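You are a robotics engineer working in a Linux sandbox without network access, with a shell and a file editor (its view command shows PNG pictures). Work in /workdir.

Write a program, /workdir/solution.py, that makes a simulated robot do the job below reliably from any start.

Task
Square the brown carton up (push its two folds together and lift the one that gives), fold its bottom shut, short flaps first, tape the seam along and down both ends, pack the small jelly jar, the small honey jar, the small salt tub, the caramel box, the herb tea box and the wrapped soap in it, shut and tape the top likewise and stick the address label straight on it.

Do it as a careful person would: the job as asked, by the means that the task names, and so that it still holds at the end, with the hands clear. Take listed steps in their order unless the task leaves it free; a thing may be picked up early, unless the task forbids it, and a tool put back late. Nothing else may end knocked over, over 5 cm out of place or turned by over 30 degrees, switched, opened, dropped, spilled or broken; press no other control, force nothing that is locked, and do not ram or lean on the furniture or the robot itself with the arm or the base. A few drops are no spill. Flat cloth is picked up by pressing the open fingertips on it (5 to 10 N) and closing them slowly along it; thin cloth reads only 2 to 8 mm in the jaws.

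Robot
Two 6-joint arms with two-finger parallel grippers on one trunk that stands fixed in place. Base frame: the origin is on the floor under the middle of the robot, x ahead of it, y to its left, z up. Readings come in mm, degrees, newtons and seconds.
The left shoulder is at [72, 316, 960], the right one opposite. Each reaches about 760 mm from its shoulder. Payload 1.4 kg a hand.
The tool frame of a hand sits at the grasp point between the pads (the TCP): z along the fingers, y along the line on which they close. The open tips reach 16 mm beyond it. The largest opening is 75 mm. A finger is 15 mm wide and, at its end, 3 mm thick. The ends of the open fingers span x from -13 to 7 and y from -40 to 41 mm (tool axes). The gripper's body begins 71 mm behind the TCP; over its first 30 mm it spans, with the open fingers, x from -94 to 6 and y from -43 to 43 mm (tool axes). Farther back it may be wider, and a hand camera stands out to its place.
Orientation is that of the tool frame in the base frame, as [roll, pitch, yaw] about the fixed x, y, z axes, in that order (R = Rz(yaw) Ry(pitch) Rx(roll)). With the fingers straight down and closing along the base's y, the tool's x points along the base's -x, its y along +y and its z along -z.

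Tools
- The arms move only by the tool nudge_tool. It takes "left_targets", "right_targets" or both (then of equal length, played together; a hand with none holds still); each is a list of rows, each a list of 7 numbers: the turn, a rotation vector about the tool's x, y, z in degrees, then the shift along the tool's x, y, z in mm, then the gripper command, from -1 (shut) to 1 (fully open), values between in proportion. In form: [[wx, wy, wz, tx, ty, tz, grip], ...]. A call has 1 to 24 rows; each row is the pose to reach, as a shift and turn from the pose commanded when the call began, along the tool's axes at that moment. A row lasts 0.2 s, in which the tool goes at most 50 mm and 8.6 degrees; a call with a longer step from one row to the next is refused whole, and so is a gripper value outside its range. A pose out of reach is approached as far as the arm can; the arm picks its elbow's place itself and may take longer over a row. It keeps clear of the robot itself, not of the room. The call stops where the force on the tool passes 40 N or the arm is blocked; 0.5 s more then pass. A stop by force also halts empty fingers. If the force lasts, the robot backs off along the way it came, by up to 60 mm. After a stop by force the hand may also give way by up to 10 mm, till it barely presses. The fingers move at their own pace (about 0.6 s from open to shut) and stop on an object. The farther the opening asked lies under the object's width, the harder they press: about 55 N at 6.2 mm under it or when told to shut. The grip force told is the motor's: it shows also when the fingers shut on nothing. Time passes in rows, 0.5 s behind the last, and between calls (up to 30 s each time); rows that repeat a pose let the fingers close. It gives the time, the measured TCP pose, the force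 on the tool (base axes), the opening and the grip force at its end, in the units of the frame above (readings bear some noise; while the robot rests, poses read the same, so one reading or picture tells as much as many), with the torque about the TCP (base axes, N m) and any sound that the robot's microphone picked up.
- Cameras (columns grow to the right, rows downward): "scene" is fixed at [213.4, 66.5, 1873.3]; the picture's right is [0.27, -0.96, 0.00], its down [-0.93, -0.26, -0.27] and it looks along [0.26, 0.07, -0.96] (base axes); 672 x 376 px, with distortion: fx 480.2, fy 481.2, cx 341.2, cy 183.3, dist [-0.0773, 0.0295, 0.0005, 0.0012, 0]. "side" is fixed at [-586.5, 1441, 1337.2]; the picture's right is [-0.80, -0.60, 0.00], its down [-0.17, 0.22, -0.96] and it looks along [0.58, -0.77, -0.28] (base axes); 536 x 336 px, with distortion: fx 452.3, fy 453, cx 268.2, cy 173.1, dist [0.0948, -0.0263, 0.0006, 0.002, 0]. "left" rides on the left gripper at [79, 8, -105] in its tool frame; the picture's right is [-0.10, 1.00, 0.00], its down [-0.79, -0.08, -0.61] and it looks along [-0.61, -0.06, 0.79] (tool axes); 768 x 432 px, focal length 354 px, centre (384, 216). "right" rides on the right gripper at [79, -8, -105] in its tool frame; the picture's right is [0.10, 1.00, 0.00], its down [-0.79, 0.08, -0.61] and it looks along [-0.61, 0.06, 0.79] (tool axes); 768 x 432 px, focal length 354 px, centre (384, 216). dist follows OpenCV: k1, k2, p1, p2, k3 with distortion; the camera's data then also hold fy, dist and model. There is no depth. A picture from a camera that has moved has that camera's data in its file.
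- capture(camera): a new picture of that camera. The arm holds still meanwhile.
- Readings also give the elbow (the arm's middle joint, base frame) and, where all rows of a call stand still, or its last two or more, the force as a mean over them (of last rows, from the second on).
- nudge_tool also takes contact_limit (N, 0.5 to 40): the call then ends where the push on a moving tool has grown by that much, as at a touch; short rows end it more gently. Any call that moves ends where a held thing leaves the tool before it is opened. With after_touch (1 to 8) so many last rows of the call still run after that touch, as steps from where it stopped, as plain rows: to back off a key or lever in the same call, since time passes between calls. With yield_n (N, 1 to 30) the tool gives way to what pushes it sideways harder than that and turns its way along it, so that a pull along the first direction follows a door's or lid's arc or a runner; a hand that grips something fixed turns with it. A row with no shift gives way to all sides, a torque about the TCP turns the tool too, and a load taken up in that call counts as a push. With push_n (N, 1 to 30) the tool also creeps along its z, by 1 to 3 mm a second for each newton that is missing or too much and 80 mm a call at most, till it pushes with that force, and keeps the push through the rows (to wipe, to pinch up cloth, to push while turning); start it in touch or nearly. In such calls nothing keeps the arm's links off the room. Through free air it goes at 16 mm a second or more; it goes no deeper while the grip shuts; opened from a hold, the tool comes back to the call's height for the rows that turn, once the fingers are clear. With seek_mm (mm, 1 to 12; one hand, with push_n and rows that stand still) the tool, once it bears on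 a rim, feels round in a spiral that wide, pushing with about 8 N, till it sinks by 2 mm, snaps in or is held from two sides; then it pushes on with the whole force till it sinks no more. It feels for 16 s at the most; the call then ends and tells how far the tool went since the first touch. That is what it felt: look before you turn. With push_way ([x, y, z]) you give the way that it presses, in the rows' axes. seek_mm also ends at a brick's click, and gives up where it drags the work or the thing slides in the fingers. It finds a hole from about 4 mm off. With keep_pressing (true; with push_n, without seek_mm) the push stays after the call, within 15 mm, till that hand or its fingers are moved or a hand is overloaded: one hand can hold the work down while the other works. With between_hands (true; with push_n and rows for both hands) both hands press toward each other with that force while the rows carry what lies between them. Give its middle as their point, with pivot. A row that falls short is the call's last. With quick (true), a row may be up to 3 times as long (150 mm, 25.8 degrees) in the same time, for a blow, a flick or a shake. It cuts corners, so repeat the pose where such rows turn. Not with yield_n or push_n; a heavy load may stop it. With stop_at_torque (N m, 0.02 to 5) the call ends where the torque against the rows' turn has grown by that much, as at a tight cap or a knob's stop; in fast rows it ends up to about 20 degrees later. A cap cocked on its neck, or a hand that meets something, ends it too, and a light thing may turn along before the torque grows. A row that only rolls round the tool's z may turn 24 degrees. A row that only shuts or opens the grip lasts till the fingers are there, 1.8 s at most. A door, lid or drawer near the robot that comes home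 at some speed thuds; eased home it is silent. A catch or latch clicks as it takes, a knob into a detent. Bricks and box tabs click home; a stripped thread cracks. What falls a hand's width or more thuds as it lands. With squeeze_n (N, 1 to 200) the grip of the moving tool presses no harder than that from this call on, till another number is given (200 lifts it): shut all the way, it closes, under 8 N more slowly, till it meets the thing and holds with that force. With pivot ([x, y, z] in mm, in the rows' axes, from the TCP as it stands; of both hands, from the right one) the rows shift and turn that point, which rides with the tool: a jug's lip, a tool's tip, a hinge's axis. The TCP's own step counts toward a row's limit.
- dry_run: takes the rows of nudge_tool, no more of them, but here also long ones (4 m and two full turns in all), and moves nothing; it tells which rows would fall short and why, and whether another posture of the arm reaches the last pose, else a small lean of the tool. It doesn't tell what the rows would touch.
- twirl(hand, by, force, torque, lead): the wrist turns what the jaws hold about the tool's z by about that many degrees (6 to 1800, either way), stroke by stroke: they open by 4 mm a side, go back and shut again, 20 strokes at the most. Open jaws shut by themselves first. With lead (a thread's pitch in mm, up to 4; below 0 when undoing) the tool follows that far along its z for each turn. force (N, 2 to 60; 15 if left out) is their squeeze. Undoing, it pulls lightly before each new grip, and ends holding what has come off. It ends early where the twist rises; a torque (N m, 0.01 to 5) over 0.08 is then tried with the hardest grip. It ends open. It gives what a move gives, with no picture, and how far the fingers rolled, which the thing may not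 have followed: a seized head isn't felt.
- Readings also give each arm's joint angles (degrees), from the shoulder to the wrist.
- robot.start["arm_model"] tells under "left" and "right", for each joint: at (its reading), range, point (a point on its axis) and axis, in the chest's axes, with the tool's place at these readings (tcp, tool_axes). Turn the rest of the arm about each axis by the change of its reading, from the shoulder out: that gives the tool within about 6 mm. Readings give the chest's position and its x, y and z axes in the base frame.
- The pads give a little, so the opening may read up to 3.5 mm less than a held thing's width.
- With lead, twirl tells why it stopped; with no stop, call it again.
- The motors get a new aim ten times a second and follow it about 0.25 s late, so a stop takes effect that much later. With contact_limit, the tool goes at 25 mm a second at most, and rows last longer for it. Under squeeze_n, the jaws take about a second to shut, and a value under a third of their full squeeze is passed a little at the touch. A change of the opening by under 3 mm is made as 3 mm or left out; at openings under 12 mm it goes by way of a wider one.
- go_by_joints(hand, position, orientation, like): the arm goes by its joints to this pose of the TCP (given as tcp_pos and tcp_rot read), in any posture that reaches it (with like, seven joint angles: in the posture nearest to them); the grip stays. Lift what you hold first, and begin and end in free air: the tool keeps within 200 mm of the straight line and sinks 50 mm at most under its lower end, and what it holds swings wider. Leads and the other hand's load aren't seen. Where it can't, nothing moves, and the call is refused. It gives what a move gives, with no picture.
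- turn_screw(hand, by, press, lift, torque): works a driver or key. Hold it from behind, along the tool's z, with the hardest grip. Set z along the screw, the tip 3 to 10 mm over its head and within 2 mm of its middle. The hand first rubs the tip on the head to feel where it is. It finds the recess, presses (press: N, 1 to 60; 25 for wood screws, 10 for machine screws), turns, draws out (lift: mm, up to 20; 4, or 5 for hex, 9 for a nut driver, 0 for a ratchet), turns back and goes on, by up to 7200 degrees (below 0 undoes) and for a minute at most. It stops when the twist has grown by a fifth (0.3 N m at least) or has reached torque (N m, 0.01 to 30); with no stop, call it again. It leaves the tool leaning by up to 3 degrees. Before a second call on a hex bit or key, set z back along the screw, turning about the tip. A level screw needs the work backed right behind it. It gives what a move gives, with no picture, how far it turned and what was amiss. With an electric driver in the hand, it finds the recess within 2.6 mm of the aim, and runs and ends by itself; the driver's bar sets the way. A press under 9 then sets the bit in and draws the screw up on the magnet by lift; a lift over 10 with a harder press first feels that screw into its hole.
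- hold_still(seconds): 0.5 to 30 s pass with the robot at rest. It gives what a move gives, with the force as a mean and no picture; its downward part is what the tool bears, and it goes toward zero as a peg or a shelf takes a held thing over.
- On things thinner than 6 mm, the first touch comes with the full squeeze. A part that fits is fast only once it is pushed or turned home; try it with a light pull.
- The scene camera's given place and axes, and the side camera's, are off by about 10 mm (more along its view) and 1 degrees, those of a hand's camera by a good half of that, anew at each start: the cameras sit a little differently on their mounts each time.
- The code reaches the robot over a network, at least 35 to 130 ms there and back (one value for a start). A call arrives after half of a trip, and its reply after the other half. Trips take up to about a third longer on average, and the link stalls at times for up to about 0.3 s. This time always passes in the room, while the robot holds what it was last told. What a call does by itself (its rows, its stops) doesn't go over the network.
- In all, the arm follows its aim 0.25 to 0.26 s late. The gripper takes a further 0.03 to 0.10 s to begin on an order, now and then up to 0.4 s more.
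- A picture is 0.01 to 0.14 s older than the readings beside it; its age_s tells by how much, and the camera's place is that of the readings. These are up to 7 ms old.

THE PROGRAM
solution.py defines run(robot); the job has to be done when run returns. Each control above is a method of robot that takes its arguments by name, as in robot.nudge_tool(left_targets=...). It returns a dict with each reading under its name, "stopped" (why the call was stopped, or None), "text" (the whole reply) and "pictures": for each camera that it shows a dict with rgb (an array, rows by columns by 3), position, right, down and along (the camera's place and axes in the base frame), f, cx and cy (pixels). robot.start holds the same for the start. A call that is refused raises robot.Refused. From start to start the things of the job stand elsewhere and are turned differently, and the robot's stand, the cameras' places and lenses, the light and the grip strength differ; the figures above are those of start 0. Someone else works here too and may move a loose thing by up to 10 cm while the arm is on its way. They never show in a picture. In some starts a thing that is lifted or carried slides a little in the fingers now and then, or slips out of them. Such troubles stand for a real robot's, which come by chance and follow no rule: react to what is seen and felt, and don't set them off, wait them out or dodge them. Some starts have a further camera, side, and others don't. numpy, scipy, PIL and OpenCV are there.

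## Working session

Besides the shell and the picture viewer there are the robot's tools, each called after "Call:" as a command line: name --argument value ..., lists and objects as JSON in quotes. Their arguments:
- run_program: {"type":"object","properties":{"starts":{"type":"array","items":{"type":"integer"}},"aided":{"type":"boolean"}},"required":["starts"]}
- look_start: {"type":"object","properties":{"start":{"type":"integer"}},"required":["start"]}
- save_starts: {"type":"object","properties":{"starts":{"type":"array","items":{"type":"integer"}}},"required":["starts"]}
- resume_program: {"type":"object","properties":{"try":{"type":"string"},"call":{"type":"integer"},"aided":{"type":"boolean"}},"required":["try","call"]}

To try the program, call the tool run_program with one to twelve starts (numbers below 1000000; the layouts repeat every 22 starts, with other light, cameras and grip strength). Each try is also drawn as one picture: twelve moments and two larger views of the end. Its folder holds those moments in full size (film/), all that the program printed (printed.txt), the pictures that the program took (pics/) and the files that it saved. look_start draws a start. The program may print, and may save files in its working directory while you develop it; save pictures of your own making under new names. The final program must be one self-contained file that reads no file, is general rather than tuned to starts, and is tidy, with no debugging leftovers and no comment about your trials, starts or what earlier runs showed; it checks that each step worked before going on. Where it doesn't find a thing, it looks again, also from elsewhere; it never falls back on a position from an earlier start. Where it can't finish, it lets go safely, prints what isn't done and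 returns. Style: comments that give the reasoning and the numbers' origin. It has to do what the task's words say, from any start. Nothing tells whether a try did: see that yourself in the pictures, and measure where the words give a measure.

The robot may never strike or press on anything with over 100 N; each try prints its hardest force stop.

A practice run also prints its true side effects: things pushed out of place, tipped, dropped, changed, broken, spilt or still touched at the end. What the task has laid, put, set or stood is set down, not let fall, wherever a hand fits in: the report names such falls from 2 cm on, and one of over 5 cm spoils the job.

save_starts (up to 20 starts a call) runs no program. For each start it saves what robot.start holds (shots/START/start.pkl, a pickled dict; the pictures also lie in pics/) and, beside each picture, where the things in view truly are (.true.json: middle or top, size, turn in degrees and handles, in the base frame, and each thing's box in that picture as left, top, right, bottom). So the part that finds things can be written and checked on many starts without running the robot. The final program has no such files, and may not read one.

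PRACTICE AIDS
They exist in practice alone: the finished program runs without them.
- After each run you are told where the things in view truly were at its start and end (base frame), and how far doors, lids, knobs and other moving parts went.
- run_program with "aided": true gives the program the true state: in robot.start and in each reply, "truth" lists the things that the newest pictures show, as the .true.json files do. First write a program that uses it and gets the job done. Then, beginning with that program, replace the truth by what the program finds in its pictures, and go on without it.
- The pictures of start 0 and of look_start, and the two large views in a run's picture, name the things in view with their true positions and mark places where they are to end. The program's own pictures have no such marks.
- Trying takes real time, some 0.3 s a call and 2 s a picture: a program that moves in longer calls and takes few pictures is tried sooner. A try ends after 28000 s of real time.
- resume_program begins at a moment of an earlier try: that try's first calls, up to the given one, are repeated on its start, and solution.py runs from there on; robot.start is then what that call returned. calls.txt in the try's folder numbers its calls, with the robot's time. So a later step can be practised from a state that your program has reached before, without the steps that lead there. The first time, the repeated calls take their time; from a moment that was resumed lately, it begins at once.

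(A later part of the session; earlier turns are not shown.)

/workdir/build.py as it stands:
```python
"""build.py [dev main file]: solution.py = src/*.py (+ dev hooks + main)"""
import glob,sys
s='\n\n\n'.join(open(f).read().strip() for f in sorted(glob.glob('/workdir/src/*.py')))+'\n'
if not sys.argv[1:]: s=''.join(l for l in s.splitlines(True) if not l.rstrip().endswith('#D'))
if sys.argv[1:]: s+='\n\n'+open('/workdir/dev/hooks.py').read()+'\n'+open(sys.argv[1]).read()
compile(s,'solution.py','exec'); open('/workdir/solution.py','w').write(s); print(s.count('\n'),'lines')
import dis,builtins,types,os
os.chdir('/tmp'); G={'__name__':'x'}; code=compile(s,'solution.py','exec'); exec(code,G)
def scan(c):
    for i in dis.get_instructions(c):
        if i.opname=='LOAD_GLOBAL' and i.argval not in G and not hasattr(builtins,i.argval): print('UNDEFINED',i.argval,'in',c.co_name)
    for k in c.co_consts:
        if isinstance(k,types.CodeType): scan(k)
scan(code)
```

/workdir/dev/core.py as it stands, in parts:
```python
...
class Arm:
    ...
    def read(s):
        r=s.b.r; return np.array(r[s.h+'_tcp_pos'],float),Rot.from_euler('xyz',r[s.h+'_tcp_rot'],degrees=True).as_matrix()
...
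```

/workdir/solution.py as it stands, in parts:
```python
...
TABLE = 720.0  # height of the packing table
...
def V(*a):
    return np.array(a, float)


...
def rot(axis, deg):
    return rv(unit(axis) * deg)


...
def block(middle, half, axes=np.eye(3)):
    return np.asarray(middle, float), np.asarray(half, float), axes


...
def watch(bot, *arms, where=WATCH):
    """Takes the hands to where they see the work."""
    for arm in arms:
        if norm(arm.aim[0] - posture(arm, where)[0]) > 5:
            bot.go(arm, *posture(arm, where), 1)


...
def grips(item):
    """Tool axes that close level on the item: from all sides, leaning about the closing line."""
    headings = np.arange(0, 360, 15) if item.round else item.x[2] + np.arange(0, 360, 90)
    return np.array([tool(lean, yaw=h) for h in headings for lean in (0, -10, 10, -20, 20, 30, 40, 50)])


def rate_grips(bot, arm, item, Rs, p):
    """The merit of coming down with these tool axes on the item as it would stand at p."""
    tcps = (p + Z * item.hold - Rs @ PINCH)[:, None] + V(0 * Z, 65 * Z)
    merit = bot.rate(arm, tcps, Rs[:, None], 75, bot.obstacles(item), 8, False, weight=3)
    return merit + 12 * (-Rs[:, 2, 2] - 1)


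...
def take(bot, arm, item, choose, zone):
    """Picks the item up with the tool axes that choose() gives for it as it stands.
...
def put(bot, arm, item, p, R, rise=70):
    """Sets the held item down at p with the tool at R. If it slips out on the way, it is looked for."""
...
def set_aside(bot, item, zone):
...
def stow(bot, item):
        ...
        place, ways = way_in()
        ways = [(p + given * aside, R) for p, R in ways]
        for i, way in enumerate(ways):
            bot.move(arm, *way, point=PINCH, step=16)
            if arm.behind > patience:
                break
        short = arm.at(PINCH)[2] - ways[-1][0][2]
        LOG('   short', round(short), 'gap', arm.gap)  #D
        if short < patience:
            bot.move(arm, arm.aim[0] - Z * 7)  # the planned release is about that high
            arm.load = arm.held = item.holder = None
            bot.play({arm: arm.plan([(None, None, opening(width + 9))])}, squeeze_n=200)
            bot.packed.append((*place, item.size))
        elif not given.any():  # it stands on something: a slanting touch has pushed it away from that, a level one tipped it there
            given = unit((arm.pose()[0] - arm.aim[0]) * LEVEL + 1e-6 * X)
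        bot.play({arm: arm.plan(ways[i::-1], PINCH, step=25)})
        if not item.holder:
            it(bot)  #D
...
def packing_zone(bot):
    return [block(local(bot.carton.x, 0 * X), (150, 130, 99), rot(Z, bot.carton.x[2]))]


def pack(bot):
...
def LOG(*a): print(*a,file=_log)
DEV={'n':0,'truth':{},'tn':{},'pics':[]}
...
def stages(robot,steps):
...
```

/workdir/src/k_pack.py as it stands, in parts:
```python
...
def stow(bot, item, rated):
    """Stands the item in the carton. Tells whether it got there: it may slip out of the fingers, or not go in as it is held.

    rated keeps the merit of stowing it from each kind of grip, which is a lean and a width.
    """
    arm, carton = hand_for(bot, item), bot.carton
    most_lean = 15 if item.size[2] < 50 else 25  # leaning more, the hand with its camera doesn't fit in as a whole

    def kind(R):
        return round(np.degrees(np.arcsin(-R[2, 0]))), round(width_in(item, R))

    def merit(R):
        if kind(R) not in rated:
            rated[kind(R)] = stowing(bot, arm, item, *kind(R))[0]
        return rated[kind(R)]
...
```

```bash
cd /workdir && grep -c "would meet" runs/1[12]*/log.txt | grep -v ":0"; cat > dev/m_nb.py <<'E'
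def arrange(bot):
    I={t.name:t for t in bot.items}; arm=bot.right
    def place(t,p,yaw):
        best=None
        Rs=grips(t); m=rate_grips(bot,arm,t,Rs,t.p); x=t.x
        for R,mm in zip(Rs,m):
            for k in ((0,180) if 'cara' in t.name else (0,90,180,270)):
                R2=rot(Z,yaw+k-x[2])@R; v=min(mm,rate_grips(bot,arm,t,R2[None],V(*p,TABLE))[0])
                if best is None or v>best[0]: best=v,R,k
        LOG('arrange',t.name,best[0]); take(bot,arm,t,lambda:best[1],packing_zone(bot))
        put(bot,arm,t,V(*p,TABLE),rot(Z,yaw+best[2]-t.grasp[1])@t.grasp[0])
    watch(bot,bot.left)
    set_aside(bot,I['herb tea box'],packing_zone(bot)+[block(V(430,-540,TABLE),(70,70,99))])
    place(I['caramel box'],(412,-560),171)
    place(I['herb tea box'],(464,-513),-52)
    I['caramel box'].x=V(357,-545,171)
    watch(bot,bot.right)
def s_pack(bot):
    if DEV['n']<420: arrange(bot)
    pack(bot)
DSTEPS=[('pack',s_pack)]
def run(robot): stages(robot,DSTEPS)
E
python3 build.py dev/m_nb.py && sed -i 's/most_lean = 15 if/most_lean = (25 if DEV["truth"]["address label"]["centre"][1] > 500 else 15) if/' solution.py && grep -n most_lean solution.py
```

```text
runs/114_start71/log.txt:6
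runs/115_start91/log.txt:1
runs/117_start115/log.txt:2
runs/117_start119/log.txt:3
runs/117_start120/log.txt:1
runs/122_start123/log.txt:1
runs/122_start141/log.txt:2
runs/125_start129/log.txt:5
runs/125_start137/log.txt:1
runs/125_start149/log.txt:1
runs/125_start153/log.txt:1
runs/127_start169/log.txt:1
3195 lines
2795:    most_lean = (25 if DEV["truth"]["address label"]["centre"][1] > 500 else 15) if item.size[2] < 50 else 25  # leaning more, the hand with its camera doesn't fit in as a whole
2807:        Rs = Rs[abs(Rs[:, 2, 0]) < sind(most_lean)]
```

Call:
resume_program --try "127_start160" --call 402 --aided true

```text
start 160: the program ran to its end; ended at 812 s after 209 calls; force stops 0; side effects: none; picture: runs/128_start160/film.png
truly, at the start (base frame, mm): small jelly jar middle [363.0, 373.0, 751.0], turned -87.0 degrees; brown carton inside top [377.0, 181.0, 798.0], turned -93.0 degrees; small honey jar middle [444.0, 340.0, 751.0], turned -15.0 degrees; small salt tub middle [410.0, 467.0, 750.0], turned 110.0 degrees; caramel box middle [422.0, -165.0, 750.0], turned 171.0 degrees; herb tea box middle [364.0, -297.0, 752.0], turned -58.0 degrees; wrapped soap middle [390.0, -438.0, 737.0], turned 161.0 degrees; address label middle [622.0, 353.0, 795.0], turned -63.0 degrees; brown carton back bottom flap middle [325.0, 33.0, 731.0], turned to 0.0 degrees (shut 90.0, open 0.0); brown carton back wall middle [414.0, 29.0, 731.0], turned to 178.0 degrees (shut 90.0, open 0.0); brown carton left bottom flap middle [338.0, 218.0, 728.0], turned to 0.0 degrees (shut 90.0, open 0.0); brown carton front bottom flap middle [332.0, 183.0, 722.0], turned to 0.0 degrees (shut 90.0, open 0.0); brown carton back top flap middle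 [502.0, 24.0, 731.0], turned to 0.0 degrees (shut 90.0, open 0.0); brown carton left wall middle [423.0, 214.0, 728.0], turned to 2.0 degrees (shut 90.0, open 0.0); brown carton left top flap middle [508.0, 209.0, 728.0], turned to 0.0 degrees (shut 90.0, open 0.0); brown carton front top flap middle [510.0, 174.0, 722.0], turned to 0.0 degrees (shut 90.0, open 0.0)
truly, at the end (base frame, mm): brown carton middle [404.0, -58.0, 772.0], turned 147.0 degrees; small jelly jar middle [526.0, -2.0, 758.0], turned 132.0 degrees; brown carton inside top [445.0, 6.0, 728.0], turned 147.0 degrees; small honey jar middle [410.0, 80.0, 758.0], turned -42.0 degrees; small salt tub middle [468.0, 45.0, 754.0], turned 3.0 degrees; caramel box middle [365.0, 4.0, 757.0], turned 55.0 degrees; herb tea box middle [479.0, -65.0, 759.0], turned -34.0 degrees; wrapped soap middle [433.0, -17.0, 741.0], turned 147.0 degrees; address label middle [622.0, 353.0, 795.0], turned -63.0 degrees; brown carton right top flap middle [349.0, 68.0, 857.0], turned to 1.3 degrees (shut 90.0, open 0.0); brown carton front top flap middle [404.0, -59.0, 861.0], turned to -0.2 degrees (shut 90.0, open 0.0); brown carton back top flap middle [481.0, 74.0, 861.0], turned to 0.9 degrees (shut 90.0, open 0.0); brown carton right wall middle [348.0, 68.0, 772.0], turned to 87.5 degrees (shut 90.0, open 0.0); brown carton left top flap middle [536.0, -52.0, 857.0], turned to 1.1 degrees (shut 90.0, open 0.0); brown carton back wall middle [481.0, 74.0, 772.0], turned to 92.5 degrees (shut 90.0, open 0.0); brown carton right bottom flap middle [381.0, 49.0, 726.0], turned to 89.8 degrees (shut 90.0, open 0.0)
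truly, parts that move: brown carton back bottom flap turns from 90 (shut) to 0 (open) degrees: 0 at the start, -1.5 to 90.3 on the way, 90.2 at the end; brown carton back wall turns from 90 (shut) to 0 (open) degrees: 178 at the start, 45 to 178 on the way, 92.5 at the end; brown carton left bottom flap turns from 90 (shut) to 0 (open) degrees: 0 at the start, -4.4 to 103.5 on the way, 89.8 at the end; brown carton front bottom flap turns from 90 (shut) to 0 (open) degrees: 0 at the start, -2.3 to 90.3 on the way, 90.2 at the end; brown carton back top flap turns from 90 (shut) to 0 (open) degrees: 0 at the start, -1.4 to 4.1 on the way, 0.9 at the end; brown carton left wall turns from 90 (shut) to 0 (open) degrees: 2 at the start, 2 to 135 on the way, 87.5 at the end; brown carton left top flap turns from 90 (shut) to 0 (open) degrees: 0 at the start, 0 to 1.2 on the way, 1.1 at the end; brown carton front top flap turns from 90 (shut) to 0 (open) degrees: 0 at the start, -1.9 to 2.7 on the way, -0.2 at the end
DONE 812
```

Call:
resume_program --try "127_start168" --call 448 --aided true

```text
start 168: the program ran to its end; ended at 806 s after 154 calls; force stops 0; side effects: none; picture: runs/129_start168/film.png
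truly, at the start (base frame, mm): brown carton middle [459.0, 228.0, 722.0], turned -63.0 degrees; small jelly jar middle [320.0, 163.0, 751.0], turned -97.0 degrees; brown carton inside top [419.0, 208.0, 798.0], turned -63.0 degrees; small honey jar middle [337.0, 466.0, 751.0], turned -79.0 degrees; small salt tub middle [395.0, 702.0, 750.0], turned -75.0 degrees; caramel box middle [318.0, 17.0, 750.0], turned -112.0 degrees; herb tea box middle [345.0, -109.0, 752.0], turned 135.0 degrees; wrapped soap middle [372.0, -259.0, 737.0], turned 83.0 degrees; address label middle [450.0, 529.0, 795.0], turned -74.0 degrees; brown carton back bottom flap middle [447.0, 54.0, 731.0], turned to 0.0 degrees (shut 90.0, open 0.0); brown carton front bottom flap middle [380.0, 188.0, 722.0], turned to 0.0 degrees (shut 90.0, open 0.0); brown carton right bottom flap middle [466.0, 25.0, 724.0], turned to -0.0 degrees (shut 90.0, open 0.0); brown carton left bottom flap middle [368.0, 221.0, 728.0], turned to 0.0 degrees (shut 90.0, open 0.0); label feeder middle [475.0, 537.0, 757.0], turned -74.0 degrees; brown carton left wall middle [443.0, 259.0, 728.0], turned to 2.0 degrees (shut 90.0, open 0.0); brown carton left top flap middle [519.0, 297.0, 728.0], turned to 0.0 degrees (shut 90.0, open 0.0)
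truly, at the end (base frame, mm): brown carton middle [394.0, -50.0, 772.0], turned 142.0 degrees; small jelly jar middle [526.0, -2.0, 758.0], turned 128.0 degrees; brown carton inside top [441.0, 10.0, 728.0], turned 142.0 degrees; small honey jar middle [413.0, 84.0, 758.0], turned -174.0 degrees; small salt tub middle [465.0, 45.0, 754.0], turned -141.0 degrees; caramel box middle [362.0, 22.0, 757.0], turned -128.0 degrees; herb tea box middle [471.0, -60.0, 759.0], turned 140.0 degrees; wrapped soap middle [421.0, -9.0, 741.0], turned -34.0 degrees; address label middle [450.0, 529.0, 795.0], turned -74.0 degrees; brown carton right top flap middle [351.0, 82.0, 857.0], turned to 0.6 degrees (shut 90.0, open 0.0); brown carton front top flap middle [394.0, -50.0, 861.0], turned to -0.5 degrees (shut 90.0, open 0.0); brown carton right wall middle [351.0, 82.0, 772.0], turned to 87.4 degrees (shut 90.0, open 0.0); brown carton back top flap middle [485.0, 75.0, 861.0], turned to -1.5 degrees (shut 90.0, open 0.0); brown carton left top flap middle [526.0, -56.0, 857.0], turned to 1.2 degrees (shut 90.0, open 0.0); brown carton back wall middle [484.0, 75.0, 772.0], turned to 92.6 degrees (shut 90.0, open 0.0); brown carton right bottom flap middle [382.0, 59.0, 726.0], turned to 89.8 degrees (shut 90.0, open 0.0)
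truly, parts that move: brown carton back bottom flap turns from 90 (shut) to 0 (open) degrees: 0 at the start, -1.5 to 90.3 on the way, 90.1 at the end; brown carton front bottom flap turns from 90 (shut) to 0 (open) degrees: 0 at the start, -2.4 to 90.3 on the way, 90.1 at the end; brown carton right bottom flap turns from 90 (shut) to 0 (open) degrees: -0 at the start, -0 to 119.9 on the way, 89.8 at the end; brown carton left bottom flap turns from 90 (shut) to 0 (open) degrees: 0 at the start, -4.8 to 117.5 on the way, 89.8 at the end; brown carton left wall turns from 90 (shut) to 0 (open) degrees: 2 at the start, 2 to 135 on the way, 87.4 at the end; brown carton left top flap turns from 90 (shut) to 0 (open) degrees: 0 at the start, 0 to 1.4 on the way, 1.2 at the end; brown carton front top flap turns from 90 (shut) to 0 (open) degrees: 0 at the start, -1.7 to 3.5 on the way, -0.5 at the end; brown carton back wall turns from 90 (shut) to 0 (open) degrees: 178 at the start, 45 to 178 on the way, 92.6 at the end
DONE 806
```

```bash
cd /workdir && for r in 128_start160 129_start168; do echo == $r; grep -E "arrange|first|blocked|saw [^c]|saw cara|short|!|ITEMS" runs/$r/log.txt | cut -c1-170 | tail -22; done; for f in runs/12[257]*/log.txt runs/117*/log.txt; do grep -A1 "would meet" $f | grep -v "^--" | cut -c1-130 | head -4; done | head -50
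```

```text
== 128_start160
    saw jelly jar [365. 370.   4.] moved 2 sup 0.90/63 cpu 0.0 err [ 2.1 -2.7  0. ] 
   short 0 gap 51.6
      ITEMS cin [445.0, 7.0, 728.0] jelly[73 36 30] t0
    saw honey jar [446. 336.  -4.] moved 1 sup 0.85/71 cpu 0.0 err [ 1.7 -3.7  0. ] 
   short -2 gap 51.4
      ITEMS cin [445.0, 7.0, 728.0] jelly[73 37 30] t0 honey[-69  43  30] t0
    saw salt tub [413. 463.   1.] moved 3 sup 0.96/81 cpu 0.0 err [ 2.9 -4.3  0. ] 
   short 1 gap 50.2
      ITEMS cin [445.0, 7.0, 728.0] jelly[73 37 30] t0 salt [-1 44 26] t0 honey[-69  43  30] t0
    saw caramel box [ 407. -555.  -11.] moved inf sup 0.67/31 cpu 1.2 err [-4.6 -0.8 -2.3] 
   first herb tea box for caramel box
    saw herb tea box [ 461. -517.   37.] moved 5 sup 0.70/57 cpu 0.0 err [-2.7 -2.2 -0. ] 
    saw caramel box [ 407. -553.  -10.] moved inf sup 0.66/33 cpu 1.3 err [-4.8  0.6 -1.2] 
    saw caramel box [ 459. -516.  -10.] moved 2 sup 0.92/81 cpu 0.0 err [-2.3 -2.1  0.9] 
   short 0 gap 39.4
      ITEMS cin [445.0, 7.0, 728.0] jelly[73 36 30] t0 salt [ 0 44 26] t0 caram[-66 -45  29] t0 honey[-68  44  30] t0
    saw herb tea box [ 433. -348.   36.] moved 3 sup 0.76/65 cpu 0.0 err [-1.1 -1.7 -0.2] 
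   short 5 gap 48.5
      ITEMS cin [445.0, 7.0, 728.0] herb [ 67 -42  31] t0 jelly[73 37 30] t0 salt [-1 44 26] t0 caram[-66 -46  29] t0 honey[-69  43  30] t0
    saw soap [ 390. -440.  -19.] moved 2 sup 1.00/72 cpu 0.0 err [-0.3 -2.1 -0.2] 
   short 3 gap 41.8
      ITEMS cin [445.0, 6.0, 728.0] herb [ 67 -41  31] t0 jelly[72 37 30] t0 salt [-2 45 26] t0 caram[-66 -45  29] t0 honey[-69  43  30] t0 soap[  2 -26  13] t0
== 129_start168
    saw jelly jar [344. 363.  -6.] moved 4 sup 0.84/64 cpu 0.0 err [ 1.4 -1.4  0. ] 
   short 0 gap 51.2
      ITEMS cin [442.0, 4.0, 728.0] jelly[76 39 30] t0
    saw honey jar [339. 464. -11.] moved 1 sup 0.89/75 cpu 0.0 err [ 1.8 -2.2  0. ] 
   short 57 gap 50.8
   short 0 gap 50.8
      ITEMS cin [442.0, 14.0, 728.0] jelly[78 37 30] t0 honey[-58  44  30] t0
    saw salt tub [394. 701.   1.] moved 3 sup 0.91/62 cpu 0.0 err [-1.2 -1.3  0. ] 
   short 1 gap 50.4
      ITEMS cin [442.0, 14.0, 728.0] jelly[76 39 30] t0 salt [-1 41 26] t0 honey[-66  42  30] t0
    saw caramel box [ 451. -349.   65.] moved 5 sup 0.96/79 cpu 0.0 err [-1.5 -0.9 -0.6] 
   short 1 gap 39.2
      ITEMS cin [442.0, 14.0, 728.0] jelly[75 41 30] t0 salt [-2 41 26] t0 caram[-69 -40  29] t0 honey[-67  40  30] t0
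    saw herb tea box [ 347. -360.   45.] moved 1 sup 0.86/77 cpu 0.0 err [-0.2  0.6  1. ] 
   short 4 gap 48.4
      ITEMS cin [442.0, 14.0, 728.0] herb [ 67 -37  31] t0 jelly[75 42 30] t0 salt [-2 41 26] t0 caram[-68 -40  29] t0 honey[-67  39  30] t0
    saw soap [ 407. -407.   83.] moved 2 sup 1.00/70 cpu 0.0 err [-0.7  0.3  0.6] 
   short 4 gap 41.6
      ITEMS cin [441.0, 10.0, 728.0] herb [ 66 -38  31] t0 jelly[75 42 30] t0 salt [-2 42 26] t0 caram[-70 -38  29] t0 honey[-67  42  30] t0 soap[ -4 -27  13] t0
   ! 220  right hand : row 1 (row 1: the arm would meet the other arm; short by 4.0 mm and 0.0 degrees)
#220 t301 sweep_right<<genexpr> | r [452 -60 900] e[0 0 0] f[ 0.5  5.9 -8.5] g0 | l [423  63 906] e[0 0 0] f[-0.6 -5.5  0.7] g4
   ! 214  right hand : row 1 (row 1: the arm would meet the other arm; short by 11.0 mm and 2.0 degrees)
#214 t285 sweep_right<<genexpr> | r [465 -65 899] e[0 0 0] f[  2.6   5.6 -13.3] g0 | l [436  64 909] e[0 0 0] f[-3.3 -4.2  1.9] g3
   ! 332  right hand : row 4 (row 4: the arm would meet the other arm; short by 5.0 mm and 2.0 degrees)
   r 332 [-135.    5.  -50.] e [0. 0. 0.] p [0. 0. 0.] L [13. 11. -8.]
   ! 208  right hand : row 1 (row 1: the arm would meet the other arm; short by 7.0 mm and 1.0 degrees)
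#208 t290 sweep_right<<genexpr> | r [491 -63 899] e[0 0 0] f[ -1.    4.2 -11.7] g0 | l [444  63 908] e[0 0 0] f[ 1.5 -2.6  1.8] g4
   ! 345  left hand : row 6 (row 6: the arm would meet the robot's body; short by 10.0 mm and 4.0 degrees)
#345 t476 go<peek | l [228 181 987] e[0 0 0] f[ 2.2 -1.  -2.5] g75
   ! 362  left hand : row 9 (row 9: the arm would meet the other arm; short by 4.0 mm and 1.0 degrees)
#362 t478 brace<tape | l [ 499 -125  892] e[0 0 0] f[  0.7  -1.  -19.8] g0
   ! 330  left hand : row 6 (row 6: the arm would meet the robot's body; short by 11.0 mm and 5.0 degrees)
#330 t430 go<peek | l [233 169 983] e[0 0 0] f[ 1.4 -0.9 -1.1] g75
   ! 348  left hand : row 6 (row 6: the arm would meet the robot's body; short by 12.0 mm and 5.0 degrees)
#348 t462 go<peek | l [221 168 984] e[0 0 0] f[ 1.8 -0.8 -1.6] g75
   ! 319  right hand : row 2 (row 2: the arm would meet the other arm; short by 6.0 mm and 1.0 degrees)
   r 319 [-132.    0.  -11.] e [0. 0. 0.] p [0. 0. 0.] L [-6.  9. -6.]
   ! 330  left hand : row 9 (row 9: the arm would meet the other arm; short by 11.0 mm and 2.0 degrees)
#330 t439 brace<tape | l [ 490 -126  891] e[0 0 0] f[  0.7  -1.1 -19.1] g0
   ! 587  right hand : row 1 (row 1: the arm would meet the other arm; short by 22.0 mm and 2.0 degrees)
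#587 t775 fold_far<fold_short | r [ 498 -130  859] e[0 0 0] f[-0.9  2.7 -3.9] g0 | l [340 -78 881] e[0 0 0] f[ 0.  -1.7  0.6] g3
   ! 65  right hand : row 7 (row 7: the arm would meet the other arm; short by 37.0 mm and 7.0 degrees)
#65 t106 go<put | r [409 229 825] e[0 0 0] f[ 0.6  0.7 -1.2] g39 CLEAR-52
   ! 66  right hand : row 1 (row 1: the arm would meet the other arm; short by 36.0 mm and 7.0 degrees)
#66 t107 go<put | r [411 233 828] e[0 0 0] f[ 0.7  1.  -1.5] g39 CLEAR-52
   ! 325  right hand : row 3 (row 3: the arm would meet the other arm; short by 8.0 mm and 2.0 degrees)
   r 325 [-141.    3.  -44.] e [-0. -0.  0.] p [0. 0. 0.] L [-9.  6. -9.]
```

```bash
cd /workdir && cat > dev/m_p.py <<'E'
DSTEPS=[('pack',pack)]
def run(robot): stages(robot,DSTEPS)
E
python3 build.py dev/m_p.py && python3 - <<'E'
s=open('/workdir/solution.py').read()
a="        if short < patience:\n"; assert s.count(a)==1
s=s.replace(a,"        DEV[item.name]=DEV.get(item.name,0)+1; LOG('   kind',item.name,kind(item.grasp[0]))\n        if short < patience and (item.name not in ('soap','honey jar') or DEV[item.name]>6):\n")
open('/workdir/solution.py','w').write(s)
E
```

```text
3175 lines
```

Call:
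resume_program --try "127_start168" --call 448 --aided true

```text
start 168: the program ran to its end; ended at 1020 s after 342 calls; force stops 0; side effects: none; picture: runs/130_start168/film.png
truly, at the start (base frame, mm): brown carton middle [459.0, 228.0, 722.0], turned -63.0 degrees; small jelly jar middle [320.0, 163.0, 751.0], turned -97.0 degrees; brown carton inside top [419.0, 208.0, 798.0], turned -63.0 degrees; small honey jar middle [337.0, 466.0, 751.0], turned -79.0 degrees; small salt tub middle [395.0, 702.0, 750.0], turned -75.0 degrees; caramel box middle [318.0, 17.0, 750.0], turned -112.0 degrees; herb tea box middle [345.0, -109.0, 752.0], turned 135.0 degrees; wrapped soap middle [372.0, -259.0, 737.0], turned 83.0 degrees; address label middle [450.0, 529.0, 795.0], turned -74.0 degrees; brown carton back bottom flap middle [447.0, 54.0, 731.0], turned to 0.0 degrees (shut 90.0, open 0.0); brown carton front bottom flap middle [380.0, 188.0, 722.0], turned to 0.0 degrees (shut 90.0, open 0.0); brown carton right bottom flap middle [466.0, 25.0, 724.0], turned to -0.0 degrees (shut 90.0, open 0.0); brown carton left bottom flap middle [368.0, 221.0, 728.0], turned to 0.0 degrees (shut 90.0, open 0.0); label feeder middle [475.0, 537.0, 757.0], turned -74.0 degrees; brown carton left wall middle [443.0, 259.0, 728.0], turned to 2.0 degrees (shut 90.0, open 0.0); brown carton left top flap middle [519.0, 297.0, 728.0], turned to 0.0 degrees (shut 90.0, open 0.0)
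truly, at the end (base frame, mm): brown carton middle [388.0, -39.0, 772.0], turned 138.0 degrees; small jelly jar middle [524.0, 4.0, 758.0], turned 121.0 degrees; brown carton inside top [439.0, 18.0, 728.0], turned 138.0 degrees; small honey jar middle [410.0, 100.0, 758.0], turned 21.0 degrees; small salt tub middle [469.0, 58.0, 754.0], turned -146.0 degrees; caramel box middle [360.0, 33.0, 757.0], turned -132.0 degrees; herb tea box middle [461.0, -57.0, 759.0], turned 137.0 degrees; wrapped soap middle [421.0, -1.0, 741.0], turned 48.0 degrees; address label middle [450.0, 529.0, 795.0], turned -74.0 degrees; brown carton right top flap middle [352.0, 95.0, 857.0], turned to -1.4 degrees (shut 90.0, open 0.0); brown carton front top flap middle [387.0, -40.0, 861.0], turned to -1.5 degrees (shut 90.0, open 0.0); brown carton right wall middle [353.0, 95.0, 772.0], turned to 87.4 degrees (shut 90.0, open 0.0); brown carton back top flap middle [486.0, 81.0, 861.0], turned to -1.5 degrees (shut 90.0, open 0.0); brown carton left top flap middle [520.0, -54.0, 857.0], turned to 0.6 degrees (shut 90.0, open 0.0); brown carton right bottom flap middle [383.0, 71.0, 725.0], turned to 89.8 degrees (shut 90.0, open 0.0); brown carton back wall middle [485.0, 80.0, 772.0], turned to 92.6 degrees (shut 90.0, open 0.0)
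truly, parts that move: brown carton back bottom flap turns from 90 (shut) to 0 (open) degrees: 0 at the start, 0 to 90.2 on the way, 90.1 at the end; brown carton front bottom flap turns from 90 (shut) to 0 (open) degrees: 0 at the start, 0 to 90.2 on the way, 90.1 at the end; brown carton right bottom flap turns from 90 (shut) to 0 (open) degrees: -0 at the start, -0 to 89.9 on the way, 89.8 at the end; brown carton left bottom flap turns from 90 (shut) to 0 (open) degrees: 0 at the start, 0 to 89.9 on the way, 89.8 at the end; brown carton left wall turns from 90 (shut) to 0 (open) degrees: 2 at the start, 2 to 87.4 on the way, 87.4 at the end; brown carton left top flap turns from 90 (shut) to 0 (open) degrees: 0 at the start, 0 to 1.2 on the way, 0.6 at the end; brown carton right top flap turns from 90 (shut) to 0 (open) degrees: 1.3 at the start, -2.2 to 1.3 on the way, -1.4 at the end; brown carton front top flap turns from 90 (shut) to 0 (open) degrees: 0.3 at the start, -1.5 to 0.3 on the way, -1.5 at the end
DONE 1020
```

```bash
cd /workdir && grep -E "first|blocked|saw [^c]|saw cara|short|kind|!|FAIL" runs/130_start168/log.txt | cut -c1-90 | paste -sd' ' | sed -E 's/ +/ /g'; grep ITEMS runs/130_start168/log.txt | tail -1
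```

```text
 saw jelly jar [344. 363. -6.] moved 4 sup 0.80/61 cpu 0.0 err [ 1.5 -1.4 0. ] short 0 gap 51.2 kind jelly jar (0, 52) saw honey jar [339. 464. -11.] moved 1 sup 0.92/77 cpu 0.0 err [ 1.7 -1.7 0. ] short 0 gap 50.8 kind honey jar (10, 52) short 0 gap 50.8 kind honey jar (10, 52) short 0 gap 50.8 kind honey jar (10, 52) short 2 gap 50.8 kind honey jar (10, 52) short -2 gap 50.8 kind honey jar (10, 52) short 0 gap 50.8 kind honey jar (10, 52) saw honey jar [349. 466. -9.] moved 1 sup 1.00/72 cpu 0.0 err [ 0.6 -0.1 0. ] short -1 gap 51.2 kind honey jar (-10, 52) saw salt tub [394. 700. 4.] moved 3 sup 0.89/57 cpu 0.0 err [-1.2 -1.6 0. ] short 2 gap 50.4 kind salt tub (-10, 50) saw caramel box [ 451. -349. 66.] moved 4 sup 0.98/80 cpu 0.0 err [-1.2 -0.7 -0.4] short 2 gap 39.2 kind caramel box (0, 40) saw herb tea box [ 346. -361. 44.] moved 2 sup 0.92/82 cpu 0.0 err [-0.7 0.3 -0.1] short 4 gap 48.4 kind herb tea box (0, 50) saw soap [ 408. -408. 83.] moved 3 sup 0.99/74 cpu 0.0 err [ 0.2 -1.2 0.6] short 2 gap 41.6 kind soap (10, 42) short 13 gap 41.6 kind soap (10, 42) short 4 gap 41.6 kind soap (10, 42) short 15 gap 41.6 kind soap (10, 42) short 7 gap 41.6 kind soap (10, 42) short 5 gap 41.6 kind soap (10, 42) saw soap [ 407. -408. 81.] moved 3 sup 1.00/78 cpu 0.0 err [1.7 0.4 0.5] short 8 gap 53.6 kind soap (10, 54)
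      ITEMS cin [441.0, 21.0, 728.0] herb [ 66 -45  31] t0 jelly[74 42 30] t0 salt [-3 46 26] t0 caram[-69 -44  29] t0 honey[-75  39  30] t0 soap[ -1 -30  13] t0
```

```bash
cd /workdir && python3 build.py && grep -nE "LOG|#D|DEV|\bit\(bot" solution.py; cp solution.py final_131.py && rm -rf src_131 && cp -r src src_131
```

```text
3004 lines
```

Call:
run_program --starts '[170,171,172,173,174,175,176,177,178,179,180,181]'

```text
start 170: the program ran to its end; ended at 1106 s after 812 calls; force stops 0; side effects: none; picture: runs/131_start170/film.png
truly, at the start (base frame, mm): brown carton middle [555.0, 119.0, 722.0], turned -107.0 degrees; small jelly jar middle [539.0, 518.0, 751.0], turned -166.0 degrees; brown carton inside top [512.0, 132.0, 798.0], turned -107.0 degrees; small honey jar middle [384.0, 335.0, 751.0], turned -179.0 degrees; small salt tub middle [412.0, 531.0, 750.0], turned 56.0 degrees; caramel box middle [450.0, -200.0, 750.0], turned -94.0 degrees; herb tea box middle [382.0, -212.0, 752.0], turned 163.0 degrees; wrapped soap middle [409.0, -370.0, 737.0], turned -78.0 degrees; address label middle [605.0, 385.0, 795.0], turned -90.0 degrees; brown carton back bottom flap middle [426.0, 1.0, 731.0], turned to 0.0 degrees (shut 90.0, open 0.0); brown carton right bottom flap middle [420.0, -34.0, 724.0], turned to -0.0 degrees (shut 90.0, open 0.0); brown carton left bottom flap middle [484.0, 177.0, 728.0], turned to 0.0 degrees (shut 90.0, open 0.0); brown carton front bottom flap middle [470.0, 145.0, 722.0], turned to 0.0 degrees (shut 90.0, open 0.0); brown carton back wall middle [511.0, -25.0, 731.0], turned to 178.0 degrees (shut 90.0, open 0.0); brown carton left wall middle [565.0, 152.0, 728.0], turned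 to 2.0 degrees (shut 90.0, open 0.0); label feeder middle [631.0, 385.0, 757.0], turned -90.0 degrees
truly, at the end (base frame, mm): brown carton middle [460.0, -115.0, 772.0], turned 146.0 degrees; small jelly jar middle [589.0, -60.0, 758.0], turned -68.0 degrees; brown carton inside top [503.0, -51.0, 728.0], turned 146.0 degrees; small honey jar middle [469.0, 23.0, 758.0], turned 92.0 degrees; small salt tub middle [531.0, -21.0, 753.0], turned -43.0 degrees; caramel box middle [423.0, -47.0, 757.0], turned -124.0 degrees; herb tea box middle [535.0, -120.0, 759.0], turned 143.0 degrees; wrapped soap middle [485.0, -77.0, 740.0], turned -35.0 degrees; address label middle [526.0, -24.0, 825.0], turned -123.0 degrees; brown carton front top flap middle [481.0, -83.0, 823.0], turned to 90.3 degrees (shut 90.0, open 0.0); brown carton right top flap middle [441.0, -8.0, 819.0], turned to 90.0 degrees (shut 90.0, open 0.0); brown carton right wall middle [409.0, 12.0, 772.0], turned to 88.6 degrees (shut 90.0, open 0.0); brown carton left top flap middle [562.0, -92.0, 819.0], turned to 90.0 degrees (shut 90.0, open 0.0); brown carton front bottom flap middle [481.0, -83.0, 722.0], turned to 90.0 degrees (shut 90.0, open 0.0)
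truly, parts that move: brown carton back bottom flap turns from 90 (shut) to 0 (open) degrees: 0 at the start, -0.4 to 90.3 on the way, 90 at the end; brown carton right bottom flap turns from 90 (shut) to 0 (open) degrees: -0 at the start, -0 to 115.9 on the way, 89.7 at the end; brown carton left bottom flap turns from 90 (shut) to 0 (open) degrees: 0 at the start, -4.4 to 117.2 on the way, 89.7 at the end; brown carton front bottom flap turns from 90 (shut) to 0 (open) degrees: 0 at the start, 0 to 90.3 on the way, 90 at the end; brown carton back wall turns from 90 (shut) to 0 (open) degrees: 178 at the start, 45 to 178 on the way, 91.4 at the end; brown carton left wall turns from 90 (shut) to 0 (open) degrees: 2 at the start, 2 to 135 on the way, 88.6 at the end; brown carton right wall turns from 90 (shut) to 0 (open) degrees: 2 at the start, 2 to 135 on the way, 88.6 at the end; brown carton right top flap turns from 90 (shut) to 0 (open) degrees: -0 at the start, -0 to 101.1 on the way, 90 at the end

start 171: the program ran to its end; ended at 1175 s after 898 calls; force stops 0; side effects: none; picture: runs/131_start171/film.png
truly, at the start (base frame, mm): brown carton middle [485.0, 75.0, 722.0], turned -90.0 degrees; small jelly jar middle [433.0, 266.0, 751.0], turned -35.0 degrees; brown carton inside top [440.0, 75.0, 798.0], turned -90.0 degrees; small honey jar middle [507.0, 452.0, 751.0], turned -70.0 degrees; small salt tub middle [341.0, 399.0, 750.0], turned 109.0 degrees; caramel box middle [333.0, -496.0, 750.0], turned 93.0 degrees; herb tea box middle [327.0, -334.0, 752.0], turned -88.0 degrees; wrapped soap middle [347.0, -421.0, 737.0], turned 63.0 degrees; address label middle [555.0, 335.0, 795.0], turned -90.0 degrees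; brown carton back bottom flap middle [396.0, -75.0, 731.0], turned to 0.0 degrees (shut 90.0, open 0.0); brown carton left bottom flap middle [400.0, 110.0, 728.0], turned to 0.0 degrees (shut 90.0, open 0.0); brown carton front bottom flap middle [396.0, 75.0, 722.0], turned to 0.0 degrees (shut 90.0, open 0.0); brown carton back wall middle [485.0, -75.0, 731.0], turned to 178.0 degrees (shut 90.0, open 0.0); brown carton left wall middle [485.0, 110.0, 728.0], turned to 2.0 degrees (shut 90.0, open 0.0); brown carton back top flap middle [574.0, -75.0, 731.0], turned to 0.0 degrees (shut 90.0, open 0.0); brown carton left top flap middle [570.0, 110.0, 728.0], turned to 0.0 degrees (shut 90.0, open 0.0)
truly, at the end (base frame, mm): brown carton middle [463.0, -112.0, 772.0], turned 147.0 degrees; small jelly jar middle [591.0, -59.0, 758.0], turned 179.0 degrees; brown carton inside top [504.0, -47.0, 728.0], turned 147.0 degrees; small honey jar middle [470.0, 20.0, 758.0], turned 67.0 degrees; small salt tub middle [530.0, -12.0, 753.0], turned 5.0 degrees; caramel box middle [424.0, -46.0, 757.0], turned -122.0 degrees; herb tea box middle [538.0, -119.0, 759.0], turned -34.0 degrees; wrapped soap middle [487.0, -71.0, 740.0], turned -33.0 degrees; address label middle [522.0, -19.0, 825.0], turned -123.0 degrees; brown carton front top flap middle [483.0, -80.0, 823.0], turned to 90.3 degrees (shut 90.0, open 0.0); label feeder middle [581.0, 335.0, 757.0], turned -90.0 degrees; brown carton right top flap middle [441.0, -6.0, 819.0], turned to 90.0 degrees (shut 90.0, open 0.0); brown carton right wall middle [409.0, 14.0, 772.0], turned to 88.6 degrees (shut 90.0, open 0.0); brown carton left top flap middle [564.0, -87.0, 819.0], turned to 90.0 degrees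 (shut 90.0, open 0.0); brown carton front bottom flap middle [483.0, -80.0, 722.0], turned to 90.0 degrees (shut 90.0, open 0.0); red tape gun middle [596.0, -339.0, 749.0], turned 45.0 degrees
truly, parts that move: brown carton back bottom flap turns from 90 (shut) to 0 (open) degrees: 0 at the start, -0.2 to 90.3 on the way, 90 at the end; brown carton left bottom flap turns from 90 (shut) to 0 (open) degrees: 0 at the start, -3.9 to 121.1 on the way, 89.7 at the end; brown carton front bottom flap turns from 90 (shut) to 0 (open) degrees: 0 at the start, 0 to 90.3 on the way, 90 at the end; brown carton back wall turns from 90 (shut) to 0 (open) degrees: 178 at the start, 45 to 178 on the way, 91.4 at the end; brown carton left wall turns from 90 (shut) to 0 (open) degrees: 2 at the start, 2 to 135 on the way, 88.6 at the end; brown carton back top flap turns from 90 (shut) to 0 (open) degrees: 0 at the start, -2 to 90.3 on the way, 90.3 at the end; brown carton left top flap turns from 90 (shut) to 0 (open) degrees: 0 at the start, 0 to 105.5 on the way, 90 at the end; brown carton right bottom flap turns from 90 (shut) to 0 (open) degrees: -0 at the start, -0 to 114.3 on the way, 89.7 at the end

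start 172: the program ran to its end; ended at 1020 s after 778 calls; force stops 0; side effects: none; picture: runs/131_start172/film.png
truly, at the start (base frame, mm): brown carton middle [401.0, -1.0, 722.0], turned -63.0 degrees; small jelly jar middle [445.0, 200.0, 751.0], turned -51.0 degrees; brown carton inside top [361.0, -22.0, 798.0], turned -63.0 degrees; small honey jar middle [308.0, 252.0, 751.0], turned -37.0 degrees; small salt tub middle [325.0, 332.0, 750.0], turned -88.0 degrees; caramel box middle [330.0, -249.0, 750.0], turned -175.0 degrees; herb tea box middle [310.0, -385.0, 752.0], turned -171.0 degrees; wrapped soap middle [309.0, -497.0, 737.0], turned 147.0 degrees; address label middle [524.0, 322.0, 795.0], turned -61.0 degrees; brown carton back bottom flap middle [391.0, -175.0, 731.0], turned to 0.0 degrees (shut 90.0, open 0.0); brown carton left wall middle [385.0, 30.0, 728.0], turned to 2.0 degrees (shut 90.0, open 0.0); brown carton left bottom flap middle [309.0, -9.0, 728.0], turned to 0.0 degrees (shut 90.0, open 0.0); brown carton back wall middle [470.0, -134.0, 731.0], turned to 178.0 degrees (shut 90.0, open 0.0); brown carton left top flap middle [460.0, 69.0, 728.0], turned to 0.0 degrees (shut 90.0, open 0.0); brown carton front bottom flap middle [322.0, -42.0, 722.0], turned to 0.0 degrees (shut 90.0, open 0.0); brown carton front top flap middle [480.0, 39.0, 722.0], turned to 0.0 degrees (shut 90.0, open 0.0)
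truly, at the end (base frame, mm): brown carton middle [444.0, -134.0, 772.0], turned 145.0 degrees; small jelly jar middle [569.0, -90.0, 758.0], turned 145.0 degrees; brown carton inside top [488.0, -71.0, 728.0], turned 145.0 degrees; small honey jar middle [460.0, -1.0, 758.0], turned -39.0 degrees; small salt tub middle [520.0, -33.0, 753.0], turned -117.0 degrees; caramel box middle [414.0, -62.0, 757.0], turned 150.0 degrees; herb tea box middle [519.0, -145.0, 759.0], turned -125.0 degrees; wrapped soap middle [474.0, -96.0, 740.0], turned 146.0 degrees; address label middle [509.0, -41.0, 825.0], turned -126.0 degrees; brown carton front top flap middle [466.0, -103.0, 823.0], turned to 90.3 degrees (shut 90.0, open 0.0); label feeder middle [547.0, 335.0, 757.0], turned -61.0 degrees; brown carton right top flap middle [427.0, -27.0, 819.0], turned to 90.0 degrees (shut 90.0, open 0.0); red tape gun middle [523.0, -462.0, 749.0], turned 39.0 degrees; brown carton left top flap middle [547.0, -113.0, 819.0], turned to 90.0 degrees (shut 90.0, open 0.0); brown carton front bottom flap middle [466.0, -103.0, 722.0], turned to 90.0 degrees (shut 90.0, open 0.0); brown carton right wall middle [395.0, -6.0, 772.0], turned to 88.9 degrees (shut 90.0, open 0.0)
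truly, parts that move: brown carton back bottom flap turns from 90 (shut) to 0 (open) degrees: 0 at the start, -1.5 to 90.3 on the way, 90 at the end; brown carton left wall turns from 90 (shut) to 0 (open) degrees: 2 at the start, 2 to 135 on the way, 88.9 at the end; brown carton left bottom flap turns from 90 (shut) to 0 (open) degrees: 0 at the start, -3.6 to 116.1 on the way, 89.7 at the end; brown carton back wall turns from 90 (shut) to 0 (open) degrees: 178 at the start, 45 to 178 on the way, 91.1 at the end; brown carton left top flap turns from 90 (shut) to 0 (open) degrees: 0 at the start, 0 to 104.9 on the way, 90 at the end; brown carton front bottom flap turns from 90 (shut) to 0 (open) degrees: 0 at the start, -1.2 to 90.3 on the way, 90 at the end; brown carton front top flap turns from 90 (shut) to 0 (open) degrees: 0 at the start, -1.9 to 90.3 on the way, 90.3 at the end; brown carton right bottom flap turns from 90 (shut) to 0 (open) degrees: -0 at the start, -0 to 121.4 on the way, 89.8 at the end

start 173: the program ran to its end; ended at 1071 s after 822 calls; force stops 1, the hardest at 45 N; side effects: none; picture: runs/131_start173/film.png
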